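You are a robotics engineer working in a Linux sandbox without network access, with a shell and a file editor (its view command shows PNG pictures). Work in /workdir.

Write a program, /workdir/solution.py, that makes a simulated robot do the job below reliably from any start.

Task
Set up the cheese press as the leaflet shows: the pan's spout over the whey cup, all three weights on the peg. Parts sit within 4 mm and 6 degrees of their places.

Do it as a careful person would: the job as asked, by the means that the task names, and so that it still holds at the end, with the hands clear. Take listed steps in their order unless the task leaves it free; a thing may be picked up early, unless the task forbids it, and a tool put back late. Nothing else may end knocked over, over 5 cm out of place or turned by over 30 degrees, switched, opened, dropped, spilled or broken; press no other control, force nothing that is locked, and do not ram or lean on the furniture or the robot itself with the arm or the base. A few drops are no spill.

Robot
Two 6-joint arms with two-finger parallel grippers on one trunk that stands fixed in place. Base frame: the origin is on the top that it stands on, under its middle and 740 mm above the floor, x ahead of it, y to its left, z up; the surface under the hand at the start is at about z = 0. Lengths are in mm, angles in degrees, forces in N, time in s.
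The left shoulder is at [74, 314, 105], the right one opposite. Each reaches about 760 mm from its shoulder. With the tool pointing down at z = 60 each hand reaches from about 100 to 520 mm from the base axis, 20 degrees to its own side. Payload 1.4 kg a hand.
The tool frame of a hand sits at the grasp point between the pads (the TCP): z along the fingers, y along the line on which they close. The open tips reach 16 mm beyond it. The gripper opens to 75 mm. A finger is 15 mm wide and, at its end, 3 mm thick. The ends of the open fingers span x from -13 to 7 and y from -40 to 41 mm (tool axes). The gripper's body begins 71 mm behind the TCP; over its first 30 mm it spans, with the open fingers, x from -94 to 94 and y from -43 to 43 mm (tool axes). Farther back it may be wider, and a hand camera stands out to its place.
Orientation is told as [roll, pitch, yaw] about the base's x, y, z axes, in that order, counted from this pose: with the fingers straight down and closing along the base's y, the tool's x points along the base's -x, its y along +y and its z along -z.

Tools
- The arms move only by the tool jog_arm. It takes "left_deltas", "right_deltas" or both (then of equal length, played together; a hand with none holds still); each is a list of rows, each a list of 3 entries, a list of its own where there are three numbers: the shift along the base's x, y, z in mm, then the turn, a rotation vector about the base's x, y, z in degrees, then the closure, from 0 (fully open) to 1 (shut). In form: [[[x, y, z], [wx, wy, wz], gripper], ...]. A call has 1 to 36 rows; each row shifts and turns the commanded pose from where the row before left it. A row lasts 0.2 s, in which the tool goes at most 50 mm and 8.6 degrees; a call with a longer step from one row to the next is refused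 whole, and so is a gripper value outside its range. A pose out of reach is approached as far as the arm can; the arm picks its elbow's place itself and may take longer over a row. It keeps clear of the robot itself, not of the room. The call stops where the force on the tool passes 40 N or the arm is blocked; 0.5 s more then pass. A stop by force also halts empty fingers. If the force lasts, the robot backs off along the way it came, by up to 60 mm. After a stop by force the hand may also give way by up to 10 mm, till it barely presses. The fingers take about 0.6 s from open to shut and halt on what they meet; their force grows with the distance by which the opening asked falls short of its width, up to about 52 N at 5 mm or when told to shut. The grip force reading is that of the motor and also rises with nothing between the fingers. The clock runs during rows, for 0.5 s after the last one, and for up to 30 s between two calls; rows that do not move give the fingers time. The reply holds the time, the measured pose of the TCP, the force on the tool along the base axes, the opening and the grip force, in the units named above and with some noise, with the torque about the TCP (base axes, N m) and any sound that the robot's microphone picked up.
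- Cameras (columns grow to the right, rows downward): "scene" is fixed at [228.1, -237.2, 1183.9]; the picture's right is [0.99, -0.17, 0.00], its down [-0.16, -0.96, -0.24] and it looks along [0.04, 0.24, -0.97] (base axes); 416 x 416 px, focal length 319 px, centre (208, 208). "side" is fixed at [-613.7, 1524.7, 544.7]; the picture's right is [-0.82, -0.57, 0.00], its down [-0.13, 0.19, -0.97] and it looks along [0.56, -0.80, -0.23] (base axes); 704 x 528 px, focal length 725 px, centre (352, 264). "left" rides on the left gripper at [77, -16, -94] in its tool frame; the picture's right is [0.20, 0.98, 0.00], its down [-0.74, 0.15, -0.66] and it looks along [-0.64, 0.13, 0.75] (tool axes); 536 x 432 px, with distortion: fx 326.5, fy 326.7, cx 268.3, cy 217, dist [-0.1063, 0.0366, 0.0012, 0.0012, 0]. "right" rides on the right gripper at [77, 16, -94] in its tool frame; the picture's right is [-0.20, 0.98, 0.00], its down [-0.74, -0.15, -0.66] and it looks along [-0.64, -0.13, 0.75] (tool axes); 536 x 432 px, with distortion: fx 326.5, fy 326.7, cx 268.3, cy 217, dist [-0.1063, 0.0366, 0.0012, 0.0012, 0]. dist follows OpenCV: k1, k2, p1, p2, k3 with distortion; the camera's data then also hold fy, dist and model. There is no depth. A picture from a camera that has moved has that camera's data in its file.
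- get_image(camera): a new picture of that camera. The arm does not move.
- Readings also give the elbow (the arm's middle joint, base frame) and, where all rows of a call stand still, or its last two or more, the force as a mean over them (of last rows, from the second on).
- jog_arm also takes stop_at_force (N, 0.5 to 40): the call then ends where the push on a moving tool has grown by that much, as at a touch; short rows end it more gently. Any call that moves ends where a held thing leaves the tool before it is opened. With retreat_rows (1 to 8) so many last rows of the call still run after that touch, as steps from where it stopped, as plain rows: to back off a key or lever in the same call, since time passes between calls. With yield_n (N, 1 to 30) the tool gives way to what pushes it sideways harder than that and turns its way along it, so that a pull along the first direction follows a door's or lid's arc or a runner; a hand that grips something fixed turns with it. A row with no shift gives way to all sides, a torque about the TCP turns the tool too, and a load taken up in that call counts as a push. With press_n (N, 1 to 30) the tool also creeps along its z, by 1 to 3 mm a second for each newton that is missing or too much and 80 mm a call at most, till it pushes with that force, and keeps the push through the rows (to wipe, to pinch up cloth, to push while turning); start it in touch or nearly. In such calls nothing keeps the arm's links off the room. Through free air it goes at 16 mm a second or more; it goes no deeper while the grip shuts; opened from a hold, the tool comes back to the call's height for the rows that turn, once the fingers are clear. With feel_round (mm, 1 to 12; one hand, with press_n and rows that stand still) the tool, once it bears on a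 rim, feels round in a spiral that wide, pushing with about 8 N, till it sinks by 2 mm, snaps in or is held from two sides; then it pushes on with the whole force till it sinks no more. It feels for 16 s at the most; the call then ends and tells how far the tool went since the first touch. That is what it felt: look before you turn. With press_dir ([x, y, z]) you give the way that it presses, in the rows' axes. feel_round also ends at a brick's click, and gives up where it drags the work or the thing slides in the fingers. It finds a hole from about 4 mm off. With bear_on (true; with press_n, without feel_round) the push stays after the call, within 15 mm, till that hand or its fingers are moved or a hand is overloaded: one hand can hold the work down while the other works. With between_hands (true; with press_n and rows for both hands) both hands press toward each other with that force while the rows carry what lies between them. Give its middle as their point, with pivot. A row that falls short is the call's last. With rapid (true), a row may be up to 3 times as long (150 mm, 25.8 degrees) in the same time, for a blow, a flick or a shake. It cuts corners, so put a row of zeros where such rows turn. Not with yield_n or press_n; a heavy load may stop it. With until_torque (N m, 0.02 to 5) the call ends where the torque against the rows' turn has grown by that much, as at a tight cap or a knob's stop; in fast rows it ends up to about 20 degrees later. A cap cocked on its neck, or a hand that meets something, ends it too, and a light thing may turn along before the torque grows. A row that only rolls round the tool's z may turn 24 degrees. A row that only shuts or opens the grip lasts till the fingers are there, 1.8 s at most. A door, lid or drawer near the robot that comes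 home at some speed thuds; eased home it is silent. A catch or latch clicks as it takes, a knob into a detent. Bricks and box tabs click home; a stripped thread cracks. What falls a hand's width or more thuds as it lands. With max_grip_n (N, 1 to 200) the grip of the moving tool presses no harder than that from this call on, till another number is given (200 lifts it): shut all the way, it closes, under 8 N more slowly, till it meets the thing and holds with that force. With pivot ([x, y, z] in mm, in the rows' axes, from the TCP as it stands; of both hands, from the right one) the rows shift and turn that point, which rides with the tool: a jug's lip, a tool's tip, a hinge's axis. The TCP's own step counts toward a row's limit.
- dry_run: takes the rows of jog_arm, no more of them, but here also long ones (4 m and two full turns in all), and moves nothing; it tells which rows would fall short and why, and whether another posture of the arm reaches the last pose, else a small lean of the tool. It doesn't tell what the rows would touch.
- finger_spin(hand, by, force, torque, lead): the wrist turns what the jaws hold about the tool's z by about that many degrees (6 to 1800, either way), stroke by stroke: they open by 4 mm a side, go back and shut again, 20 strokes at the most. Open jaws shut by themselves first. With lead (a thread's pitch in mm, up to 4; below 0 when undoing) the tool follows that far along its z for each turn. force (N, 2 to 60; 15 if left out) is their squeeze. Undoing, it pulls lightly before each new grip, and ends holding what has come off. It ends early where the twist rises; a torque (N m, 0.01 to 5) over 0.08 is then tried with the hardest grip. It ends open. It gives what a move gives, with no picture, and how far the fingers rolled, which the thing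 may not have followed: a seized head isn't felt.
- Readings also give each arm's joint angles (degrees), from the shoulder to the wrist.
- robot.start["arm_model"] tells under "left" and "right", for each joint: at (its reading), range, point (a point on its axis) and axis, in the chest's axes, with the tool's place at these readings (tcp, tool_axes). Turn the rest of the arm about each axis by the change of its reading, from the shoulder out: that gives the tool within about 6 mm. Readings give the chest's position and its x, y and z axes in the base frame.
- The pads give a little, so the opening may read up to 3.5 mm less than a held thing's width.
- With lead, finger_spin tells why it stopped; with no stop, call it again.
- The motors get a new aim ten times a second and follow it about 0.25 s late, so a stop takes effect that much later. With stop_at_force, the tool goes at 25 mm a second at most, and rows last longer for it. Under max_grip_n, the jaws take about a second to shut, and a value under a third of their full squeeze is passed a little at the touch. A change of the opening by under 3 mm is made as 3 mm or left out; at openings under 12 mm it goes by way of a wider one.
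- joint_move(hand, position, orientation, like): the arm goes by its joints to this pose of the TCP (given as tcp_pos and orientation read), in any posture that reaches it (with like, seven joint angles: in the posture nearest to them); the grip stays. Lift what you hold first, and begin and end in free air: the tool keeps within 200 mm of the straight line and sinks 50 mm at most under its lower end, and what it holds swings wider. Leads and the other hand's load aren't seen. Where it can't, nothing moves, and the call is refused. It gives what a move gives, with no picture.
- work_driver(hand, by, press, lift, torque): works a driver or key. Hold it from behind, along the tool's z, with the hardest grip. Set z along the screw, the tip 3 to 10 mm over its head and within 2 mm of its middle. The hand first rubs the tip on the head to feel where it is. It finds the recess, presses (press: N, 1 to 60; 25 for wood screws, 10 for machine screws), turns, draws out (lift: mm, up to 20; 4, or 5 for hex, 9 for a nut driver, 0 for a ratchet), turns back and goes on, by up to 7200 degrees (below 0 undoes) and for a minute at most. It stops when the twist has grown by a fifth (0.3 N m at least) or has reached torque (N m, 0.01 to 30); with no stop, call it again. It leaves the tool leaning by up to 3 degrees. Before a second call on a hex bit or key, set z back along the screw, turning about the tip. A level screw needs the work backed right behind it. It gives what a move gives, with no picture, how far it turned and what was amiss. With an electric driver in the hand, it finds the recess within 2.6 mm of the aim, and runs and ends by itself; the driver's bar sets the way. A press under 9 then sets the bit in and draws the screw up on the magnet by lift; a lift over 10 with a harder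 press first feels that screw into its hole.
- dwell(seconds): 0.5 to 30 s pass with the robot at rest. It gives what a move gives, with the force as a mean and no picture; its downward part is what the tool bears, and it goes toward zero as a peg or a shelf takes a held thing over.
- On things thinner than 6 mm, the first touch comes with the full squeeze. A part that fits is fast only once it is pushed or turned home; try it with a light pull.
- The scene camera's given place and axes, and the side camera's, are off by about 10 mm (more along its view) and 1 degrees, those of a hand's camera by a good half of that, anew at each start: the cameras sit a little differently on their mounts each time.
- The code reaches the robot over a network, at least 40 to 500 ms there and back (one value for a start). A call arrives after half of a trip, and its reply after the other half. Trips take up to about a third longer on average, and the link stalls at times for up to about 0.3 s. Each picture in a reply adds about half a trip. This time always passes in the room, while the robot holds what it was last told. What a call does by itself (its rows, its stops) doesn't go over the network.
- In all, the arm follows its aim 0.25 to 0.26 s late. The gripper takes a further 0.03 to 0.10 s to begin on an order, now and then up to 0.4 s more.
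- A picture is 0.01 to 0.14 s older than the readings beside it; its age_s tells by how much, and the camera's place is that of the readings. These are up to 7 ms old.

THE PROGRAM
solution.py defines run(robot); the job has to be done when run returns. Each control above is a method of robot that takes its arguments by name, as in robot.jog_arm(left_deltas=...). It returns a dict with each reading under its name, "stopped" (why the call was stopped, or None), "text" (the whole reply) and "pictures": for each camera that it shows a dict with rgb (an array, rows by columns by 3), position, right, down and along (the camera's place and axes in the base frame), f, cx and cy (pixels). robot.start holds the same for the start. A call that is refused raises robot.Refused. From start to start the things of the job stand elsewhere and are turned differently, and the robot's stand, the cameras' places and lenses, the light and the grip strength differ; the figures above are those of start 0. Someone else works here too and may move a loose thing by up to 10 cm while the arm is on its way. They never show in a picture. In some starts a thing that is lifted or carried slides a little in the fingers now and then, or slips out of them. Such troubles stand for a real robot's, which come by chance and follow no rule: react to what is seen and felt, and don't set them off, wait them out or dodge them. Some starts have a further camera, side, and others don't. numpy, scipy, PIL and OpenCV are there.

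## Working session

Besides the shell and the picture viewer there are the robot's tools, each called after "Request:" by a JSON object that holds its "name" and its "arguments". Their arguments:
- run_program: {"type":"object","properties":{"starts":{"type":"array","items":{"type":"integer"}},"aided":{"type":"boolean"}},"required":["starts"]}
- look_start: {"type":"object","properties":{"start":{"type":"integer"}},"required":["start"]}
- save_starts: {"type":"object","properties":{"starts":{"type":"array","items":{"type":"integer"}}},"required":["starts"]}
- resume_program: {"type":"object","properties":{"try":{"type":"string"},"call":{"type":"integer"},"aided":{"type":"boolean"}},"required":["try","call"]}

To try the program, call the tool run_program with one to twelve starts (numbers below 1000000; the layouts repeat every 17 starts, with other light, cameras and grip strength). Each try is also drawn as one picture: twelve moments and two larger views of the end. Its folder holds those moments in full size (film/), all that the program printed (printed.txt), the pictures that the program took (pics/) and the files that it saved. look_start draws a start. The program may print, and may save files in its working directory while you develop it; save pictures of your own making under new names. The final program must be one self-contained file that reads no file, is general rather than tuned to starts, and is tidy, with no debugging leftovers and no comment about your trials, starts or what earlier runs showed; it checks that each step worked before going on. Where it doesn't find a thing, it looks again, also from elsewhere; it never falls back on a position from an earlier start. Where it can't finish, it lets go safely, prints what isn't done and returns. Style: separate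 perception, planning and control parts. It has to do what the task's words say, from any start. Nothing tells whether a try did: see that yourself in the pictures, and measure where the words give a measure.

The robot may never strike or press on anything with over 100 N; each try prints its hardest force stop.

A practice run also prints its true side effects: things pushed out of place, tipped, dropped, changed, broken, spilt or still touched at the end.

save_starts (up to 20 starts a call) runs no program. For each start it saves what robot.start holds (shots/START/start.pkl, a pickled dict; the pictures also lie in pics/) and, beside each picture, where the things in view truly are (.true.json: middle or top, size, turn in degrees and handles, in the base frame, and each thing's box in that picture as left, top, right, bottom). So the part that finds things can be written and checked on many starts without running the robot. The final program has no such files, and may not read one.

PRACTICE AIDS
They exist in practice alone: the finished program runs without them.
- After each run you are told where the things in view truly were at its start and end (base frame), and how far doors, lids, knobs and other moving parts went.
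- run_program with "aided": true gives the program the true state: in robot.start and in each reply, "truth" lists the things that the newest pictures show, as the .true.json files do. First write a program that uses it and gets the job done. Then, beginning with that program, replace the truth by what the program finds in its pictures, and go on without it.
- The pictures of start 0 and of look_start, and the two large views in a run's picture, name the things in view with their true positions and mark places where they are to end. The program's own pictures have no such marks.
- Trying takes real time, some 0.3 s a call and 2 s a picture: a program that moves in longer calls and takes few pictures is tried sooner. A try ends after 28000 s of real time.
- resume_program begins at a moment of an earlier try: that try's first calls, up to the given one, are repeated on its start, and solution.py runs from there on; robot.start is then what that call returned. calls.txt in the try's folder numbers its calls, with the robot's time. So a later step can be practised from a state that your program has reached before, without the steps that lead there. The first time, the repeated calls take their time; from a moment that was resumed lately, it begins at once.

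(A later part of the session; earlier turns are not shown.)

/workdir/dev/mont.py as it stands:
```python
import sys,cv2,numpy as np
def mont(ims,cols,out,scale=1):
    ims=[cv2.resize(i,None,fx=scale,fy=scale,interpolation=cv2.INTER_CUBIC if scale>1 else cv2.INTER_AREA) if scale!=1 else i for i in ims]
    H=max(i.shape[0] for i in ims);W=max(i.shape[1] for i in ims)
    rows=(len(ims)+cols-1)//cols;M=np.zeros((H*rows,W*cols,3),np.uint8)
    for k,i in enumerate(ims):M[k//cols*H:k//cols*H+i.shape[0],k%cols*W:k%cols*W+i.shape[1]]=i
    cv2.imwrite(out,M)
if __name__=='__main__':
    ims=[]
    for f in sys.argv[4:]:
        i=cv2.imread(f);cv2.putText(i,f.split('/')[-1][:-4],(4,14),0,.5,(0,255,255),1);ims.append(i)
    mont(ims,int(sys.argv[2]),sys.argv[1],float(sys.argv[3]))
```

View /workdir/tmp/a.png

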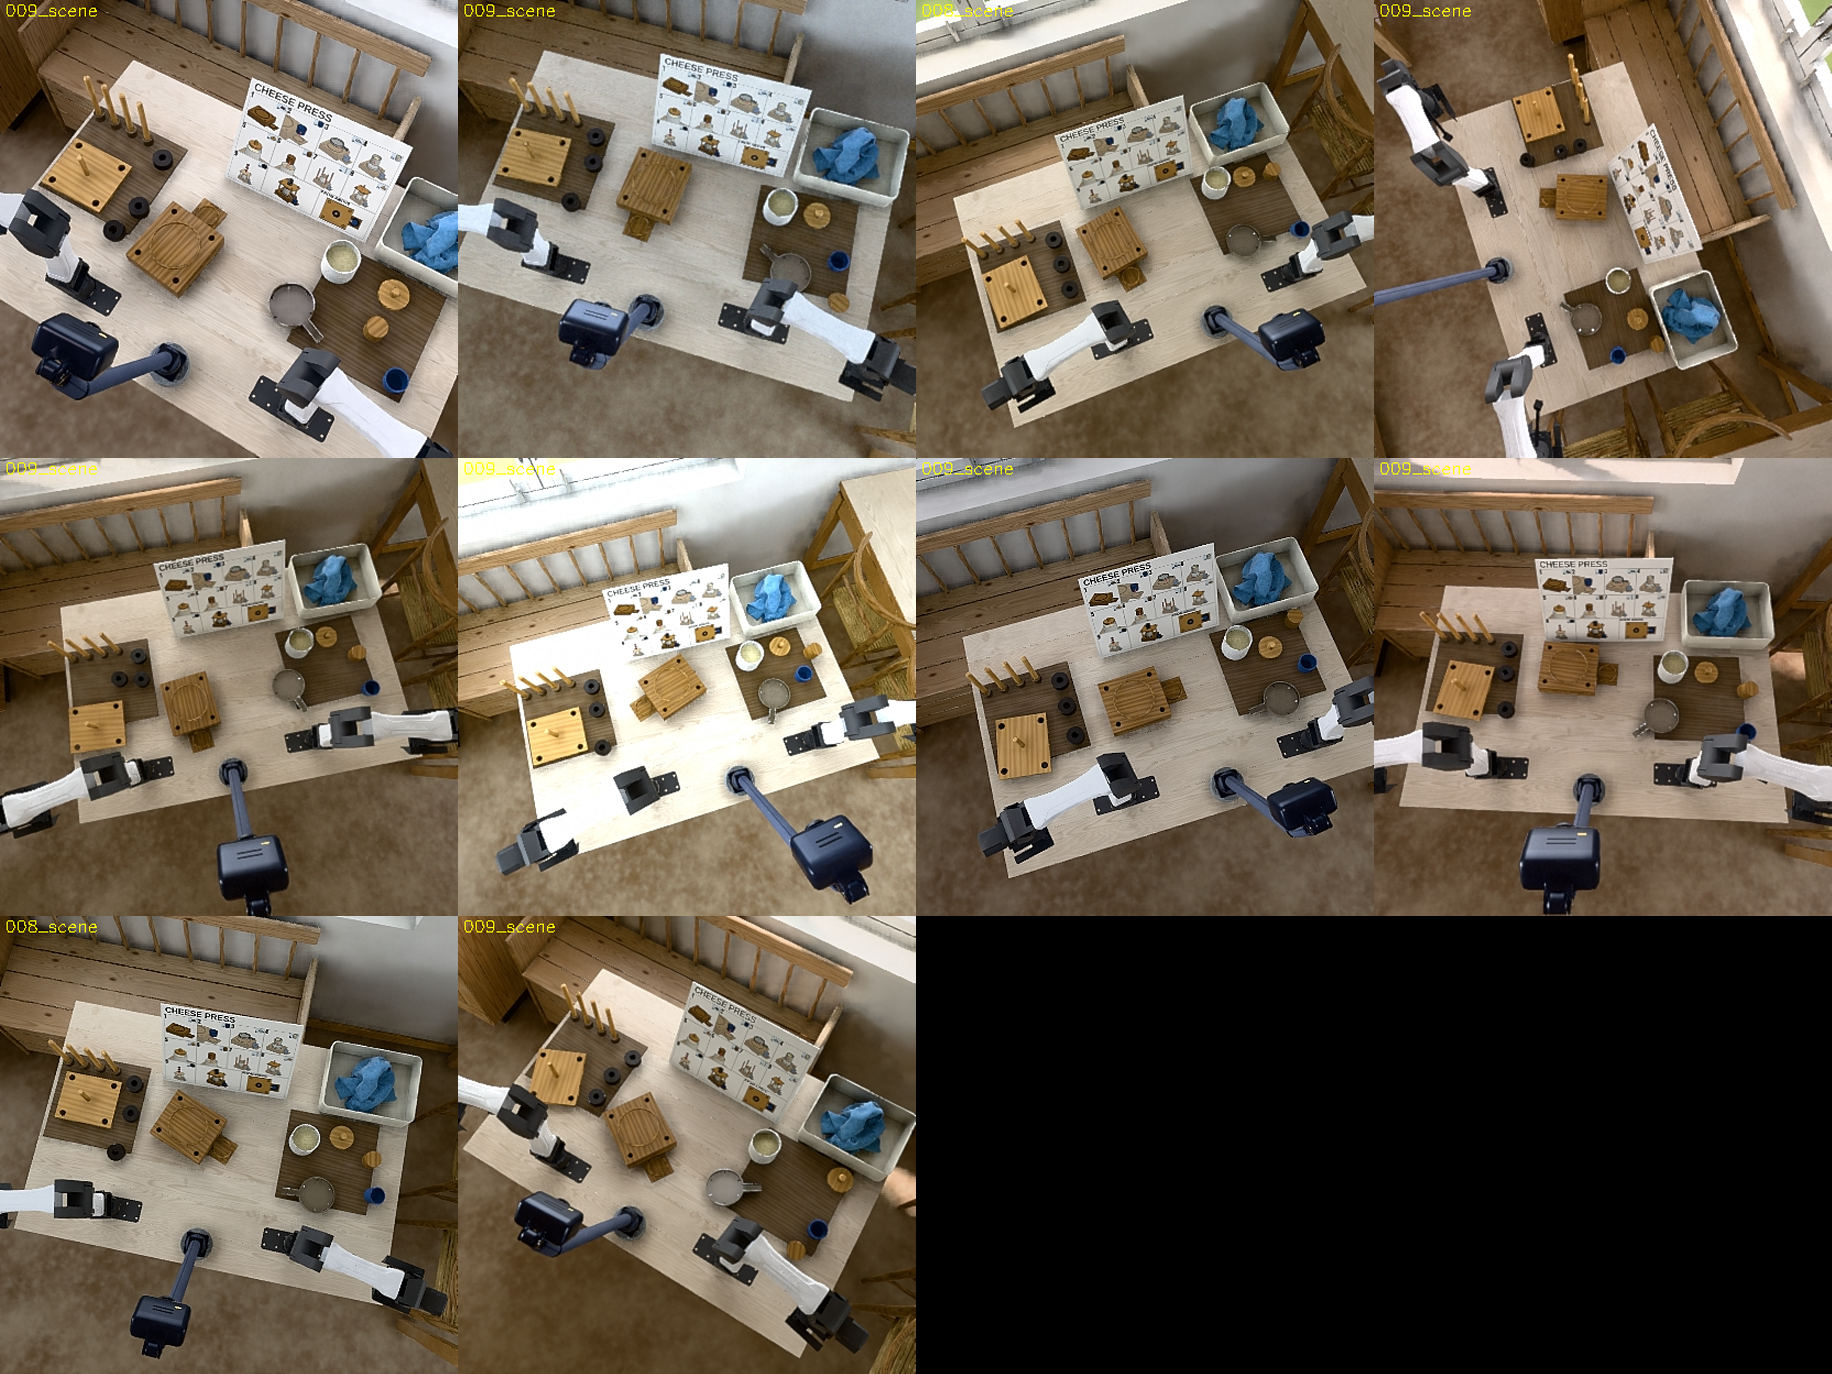

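```bash
cd /workdir; python3 dev/mont.py tmp/a.png 4 0.9 $(ls runs/009_start46/pics/*_left.png runs/009_start46/pics/*_right.png| grep -v 000_)
```

```text
(no output)
```

View /workdir/tmp/a.png

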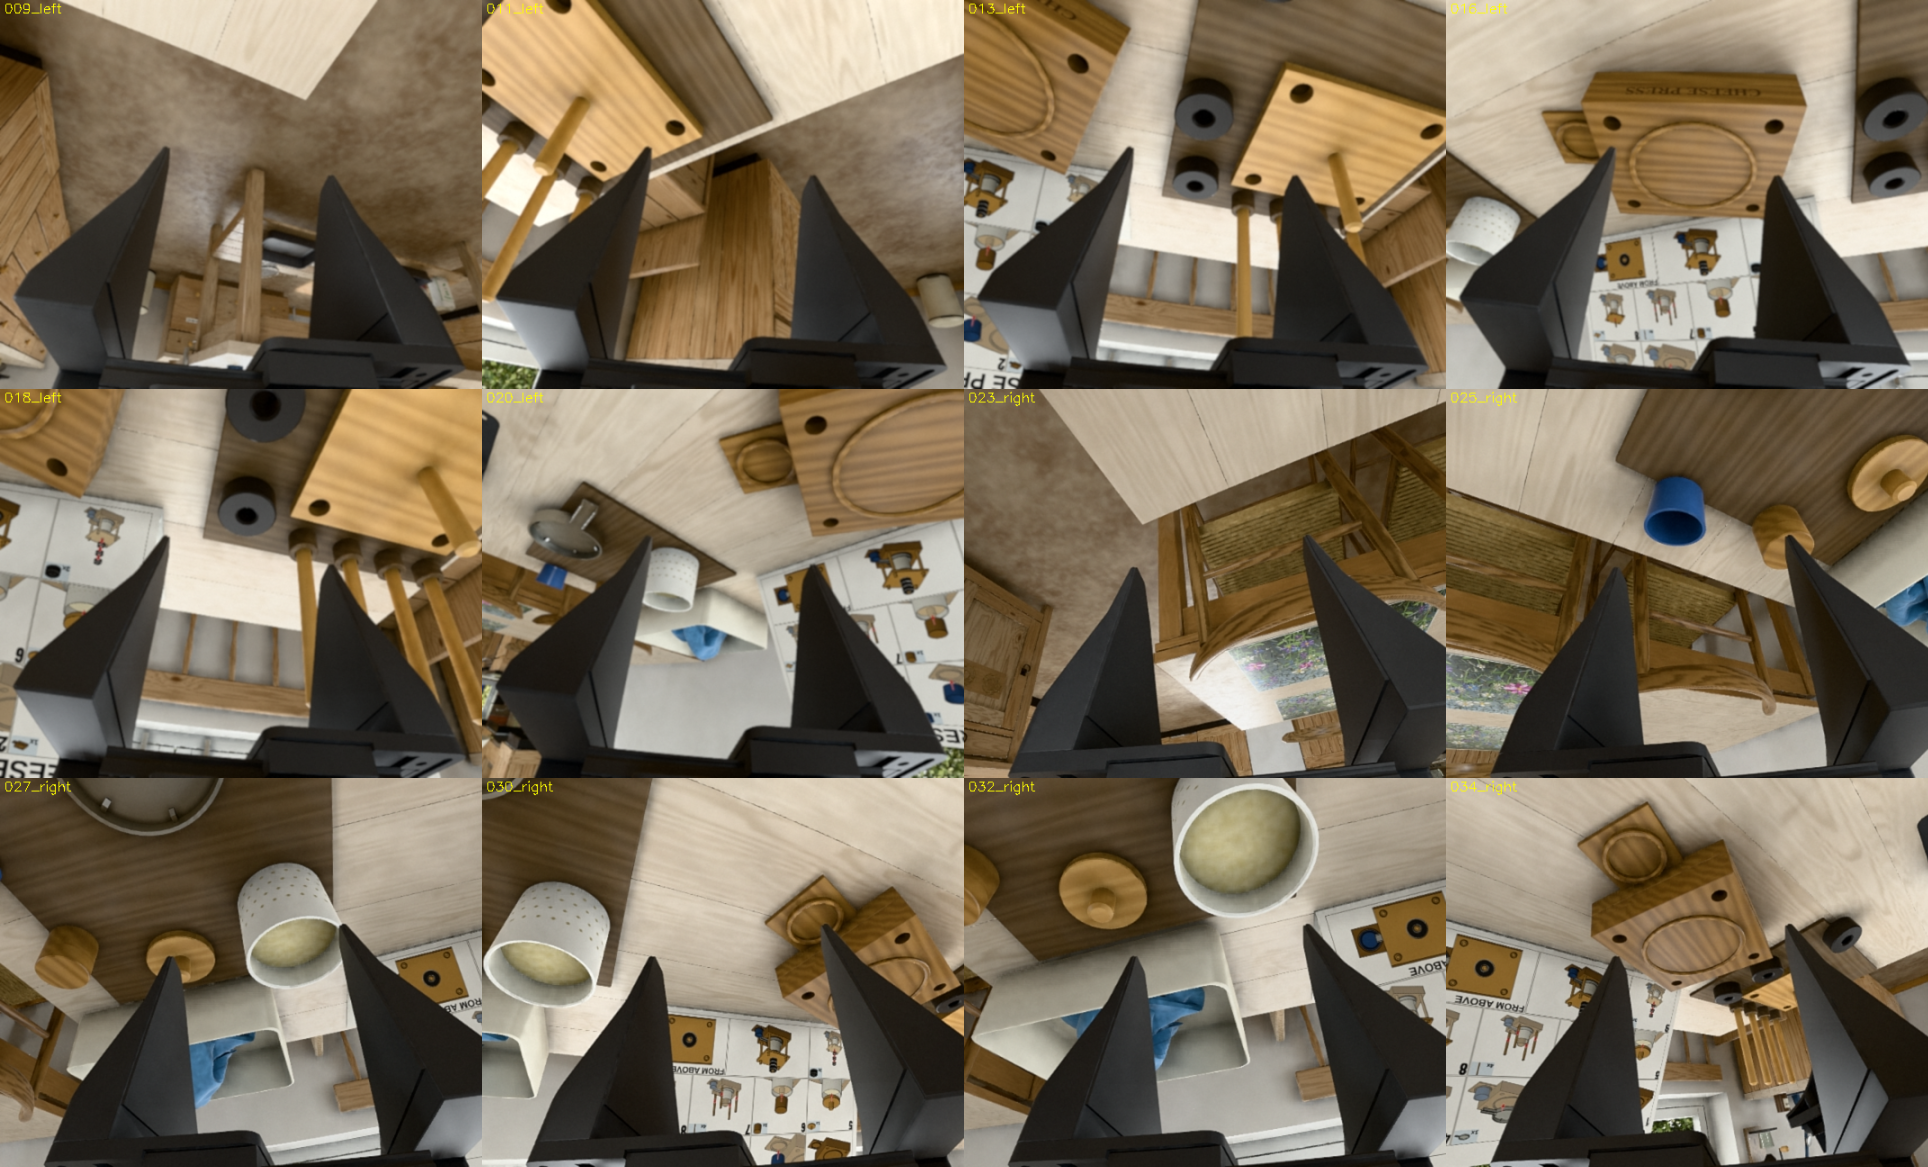

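```bash
cd /workdir; sed -n 1,40p dev/kfit.py | cut -c1-260; sed -n 1,40p dev/fing2.py | cut -c1-260; python3 - <<'E'
import cv2,sys,glob
sys.path.insert(0,'dev')
from mont import mont
fs=['runs/006_start4/pics/%s.png'%n for n in ('007_right','011_right','017_right','020_right')]+['runs/007_start1/pics/%s.png'%n for n in ('026_left','043_left','050_left','078_left')]
mont([cv2.imread(f) for f in fs],4,'tmp/a.png',.9)
E
```

```text
import sys,pickle;sys.path.insert(0,'dev')
from kin import *
from scipy.optimize import least_squares
np.set_printoptions(precision=2,suppress=True,linewidth=170)
D=pickle.load(open('/workdir/tmp/cal.pkl','rb'))
for d in D:
    d['B']=d['B']@pose([-5,0,0]);d['T6']=rT(d['r'],d['h']);d['q']=ik(d['h'],d['T6']);d['M']=np.linalg.inv(d['T6'])@d['T']
    d['true']=d['B']@np.linalg.inv(d['C'])
AX=[2,1,1,1,0,2]
def grav(h,q):
    F=frames(h,q)
    m=[(1,[0,0,132],1.47),(2,[-50,0,120],.98),(3,[0,0,55],.47),(4,[0,0,35],.4),(5,[5,0,90],.6)]
    t=np.zeros(6)
    for k,c,w in m:
        p=F[k][:3,:3]@c+F[k][:3,3]
        for j in range(k+1): t[j]+=np.cross((p-F[j][:3,3])/1000,[0,0,-9.81*w])@F[j][:3,AX[j]]
    return t*SG[h]
for d in D:d['g']=grav(d['h'],d['q'])
if __name__=='__main__':
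  for s in(0,1,6):
    for h in('left','right'):
        E=[d for d in D if d['s']==s and d['h']==h]
        e=np.array([np.r_[(d['true']@np.linalg.inv(d['M']))[:3,3]-d['T6'][:3,3],logr(d['true'][:3,:3]@d['T'][:3,:3].T)] for d in E])
        print(s,h,'raw mean',e.mean(0),'sd',e.std(0))
        for mode in('off','off+sag','off+sag+gain'):
            def res(x,pr=True):
                out=[]
                for d in E:
                    q=d['q']+x[:6]+x[12:18]*d['g']+x[18:24]*(d['q']-[0,0,90,60,90,0])/57.3
                    C=fk(h,q)@pose(x[6:9])@d['M']@pose([0,0,0],rv(x[9:12]))
                    B=pose([0,0,0])@d['B']@pose([x[24],x[25],0],rv([0,0,x[26]]))
                    X=np.linalg.inv(B)@C@d['C']
                    out.append(np.r_[X[:3,3]+X[:3,:3]@[0,0,50]-[0,0,50],logr(X[:3,:3])*4])
                if not pr:return np.array(out)
                return np.r_[np.ravel(out),x/np.r_[[3]*6,[5]*3,[.5]*3,np.array([1e-3,.3,.3,1,1,1])*(1 if 'sag' in mode else 1e-4),[2 if 'gain' in mode else 1e-4]*6,.4,.4,.4]]
            r=least_squares(res,np.zeros(27));o=res(r.x,False)
            print('   ',mode,'rms',o.std(0)/[1,1,1,4,4,4],'off',r.x[:6],'mount',r.x[6:12],*(['sag',r.x[13:17]] if 'sag' in mode else []),*(['gain',r.x[18:24]] if 'gain' in mode else []))
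import sys,pickle;sys.path.insert(0,'dev')
from fit0 import *
from mont import mont
np.set_printoptions(precision=2,suppress=True,linewidth=150)
items=[]  # pic, hand, width, mount index
L=[l for l in pickle.load(open('runs/006_start4/log.pkl','rb')) if l.get('tag')=='fingers']
MN={};acc={'left':[],'right':[]}
for i in range(17):
    d=pickle.load(open(f'shots/{i}/start.pkl','rb'))
    for h in('right','left'):
        p=Pic(d['pictures'][h]);acc[h].append(np.linalg.inv(rT(d,h))@p.T)
        items.append((p,h,75.,len(items)))
for h in acc:
    M=np.mean(acc[h],0);u,_,v=np.linalg.svd(M[:3,:3]);M[:3,:3]=u@v;MN[h]=M;print(h,np.round(M,4).tolist())
for l in L: items.append((Pic(l['pic']),'right',l['r']['right_grip_width'],8))
S0=np.array([6.5,1.2,6.3,-9.5,20.5,-47, -2,-9,9,-35,-25,0,0])
def lines(S,w,h):
    xf,t0,t1,z1,t2,z2,xb0,xb1,zb1,xb2,zb2,tb,_=S;out=[];vis=[]
    for s in(-1,1):
        f=lambda x,t,z:[x,s*(w/2+t),z]
        near=s*(1 if h=='right' else -1)>0
        inner=(w/2>24) or not near
        for a,b,n,v in[(f(xf,t0,16),f(xf,t1,z1),10,True),(f(xf,t1,z1),f(xf,t2,z2),20,True),(f(xf,t2,z2),f(xf,t2,-56),4,True),
                       (f(xb0,0,16),f(xb1,0,zb1),3,inner and w>10),(f(xb1,0,zb1),f(xb2,tb,zb2),20,inner and w>10),(f(xf,-.3,16),f(xf,t0+.3,16),1,True),(f(xf,0,0),f(xf,0.001,-40),10,False)]:
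            out.append(seg(a,b,n));vis+=[v]*n
    return *cat(out),np.array(vis)
def cam(m,h): 
    M=MN[h].copy();M[:3,3]+=m[:3];M[:3,:3]=rv(m[3:])@M[:3,:3];return np.linalg.inv(M)
def coarse(p,h,w):
    P,Tn,vis=lines(S0,w,h);P=P[vis];Tn=Tn[vis]
    g=cv2.GaussianBlur(np.log(p.img.mean(2)+10),(0,0),1.5);gx=cv2.Sobel(g,cv2.CV_32F,1,0)/8;gy=cv2.Sobel(g,cv2.CV_32F,0,1)/8
    C=cam(np.zeros(6),h);Pc=ap(C,P);uv=p.proj(Pc);t=p.proj(Pc+.1*Tn@C[:3,:3].T)-uv;t/=np.linalg.norm(t,axis=1)[:,None]
    G=np.stack(np.meshgrid(*[np.arange(-20,20.1,1.25)]*3),-1).reshape(-1,3)
    U=p.proj(Pc[None]-(G@C[:3,:3].T)[:,None]);ok=(U[...,0]>0)&(U[...,0]<p.w-1)&(U[...,1]>0)&(U[...,1]<p.h-1)
    u=np.clip(U.round().astype(int),0,[p.w-1,p.h-1]);a,b=gx[u[...,1],u[...,0]],gy[u[...,1],u[...,0]]
    sc=(np.clip(np.abs(a*t[:,1]-b*t[:,0])-2*np.abs(a*t[:,0]+b*t[:,1]),0,.05)*ok).sum(1)/np.maximum(ok.sum(1),len(P)*.7)
    return G[sc.argmax()],sc.max()
x0=np.r_[S0,np.zeros(34*6)];xs=x0.copy();n=len(S0)
for p,h,w,k in items[:34]:
    g,s=coarse(p,h,w);xs[n+6*k:n+6*k+3]=g
```

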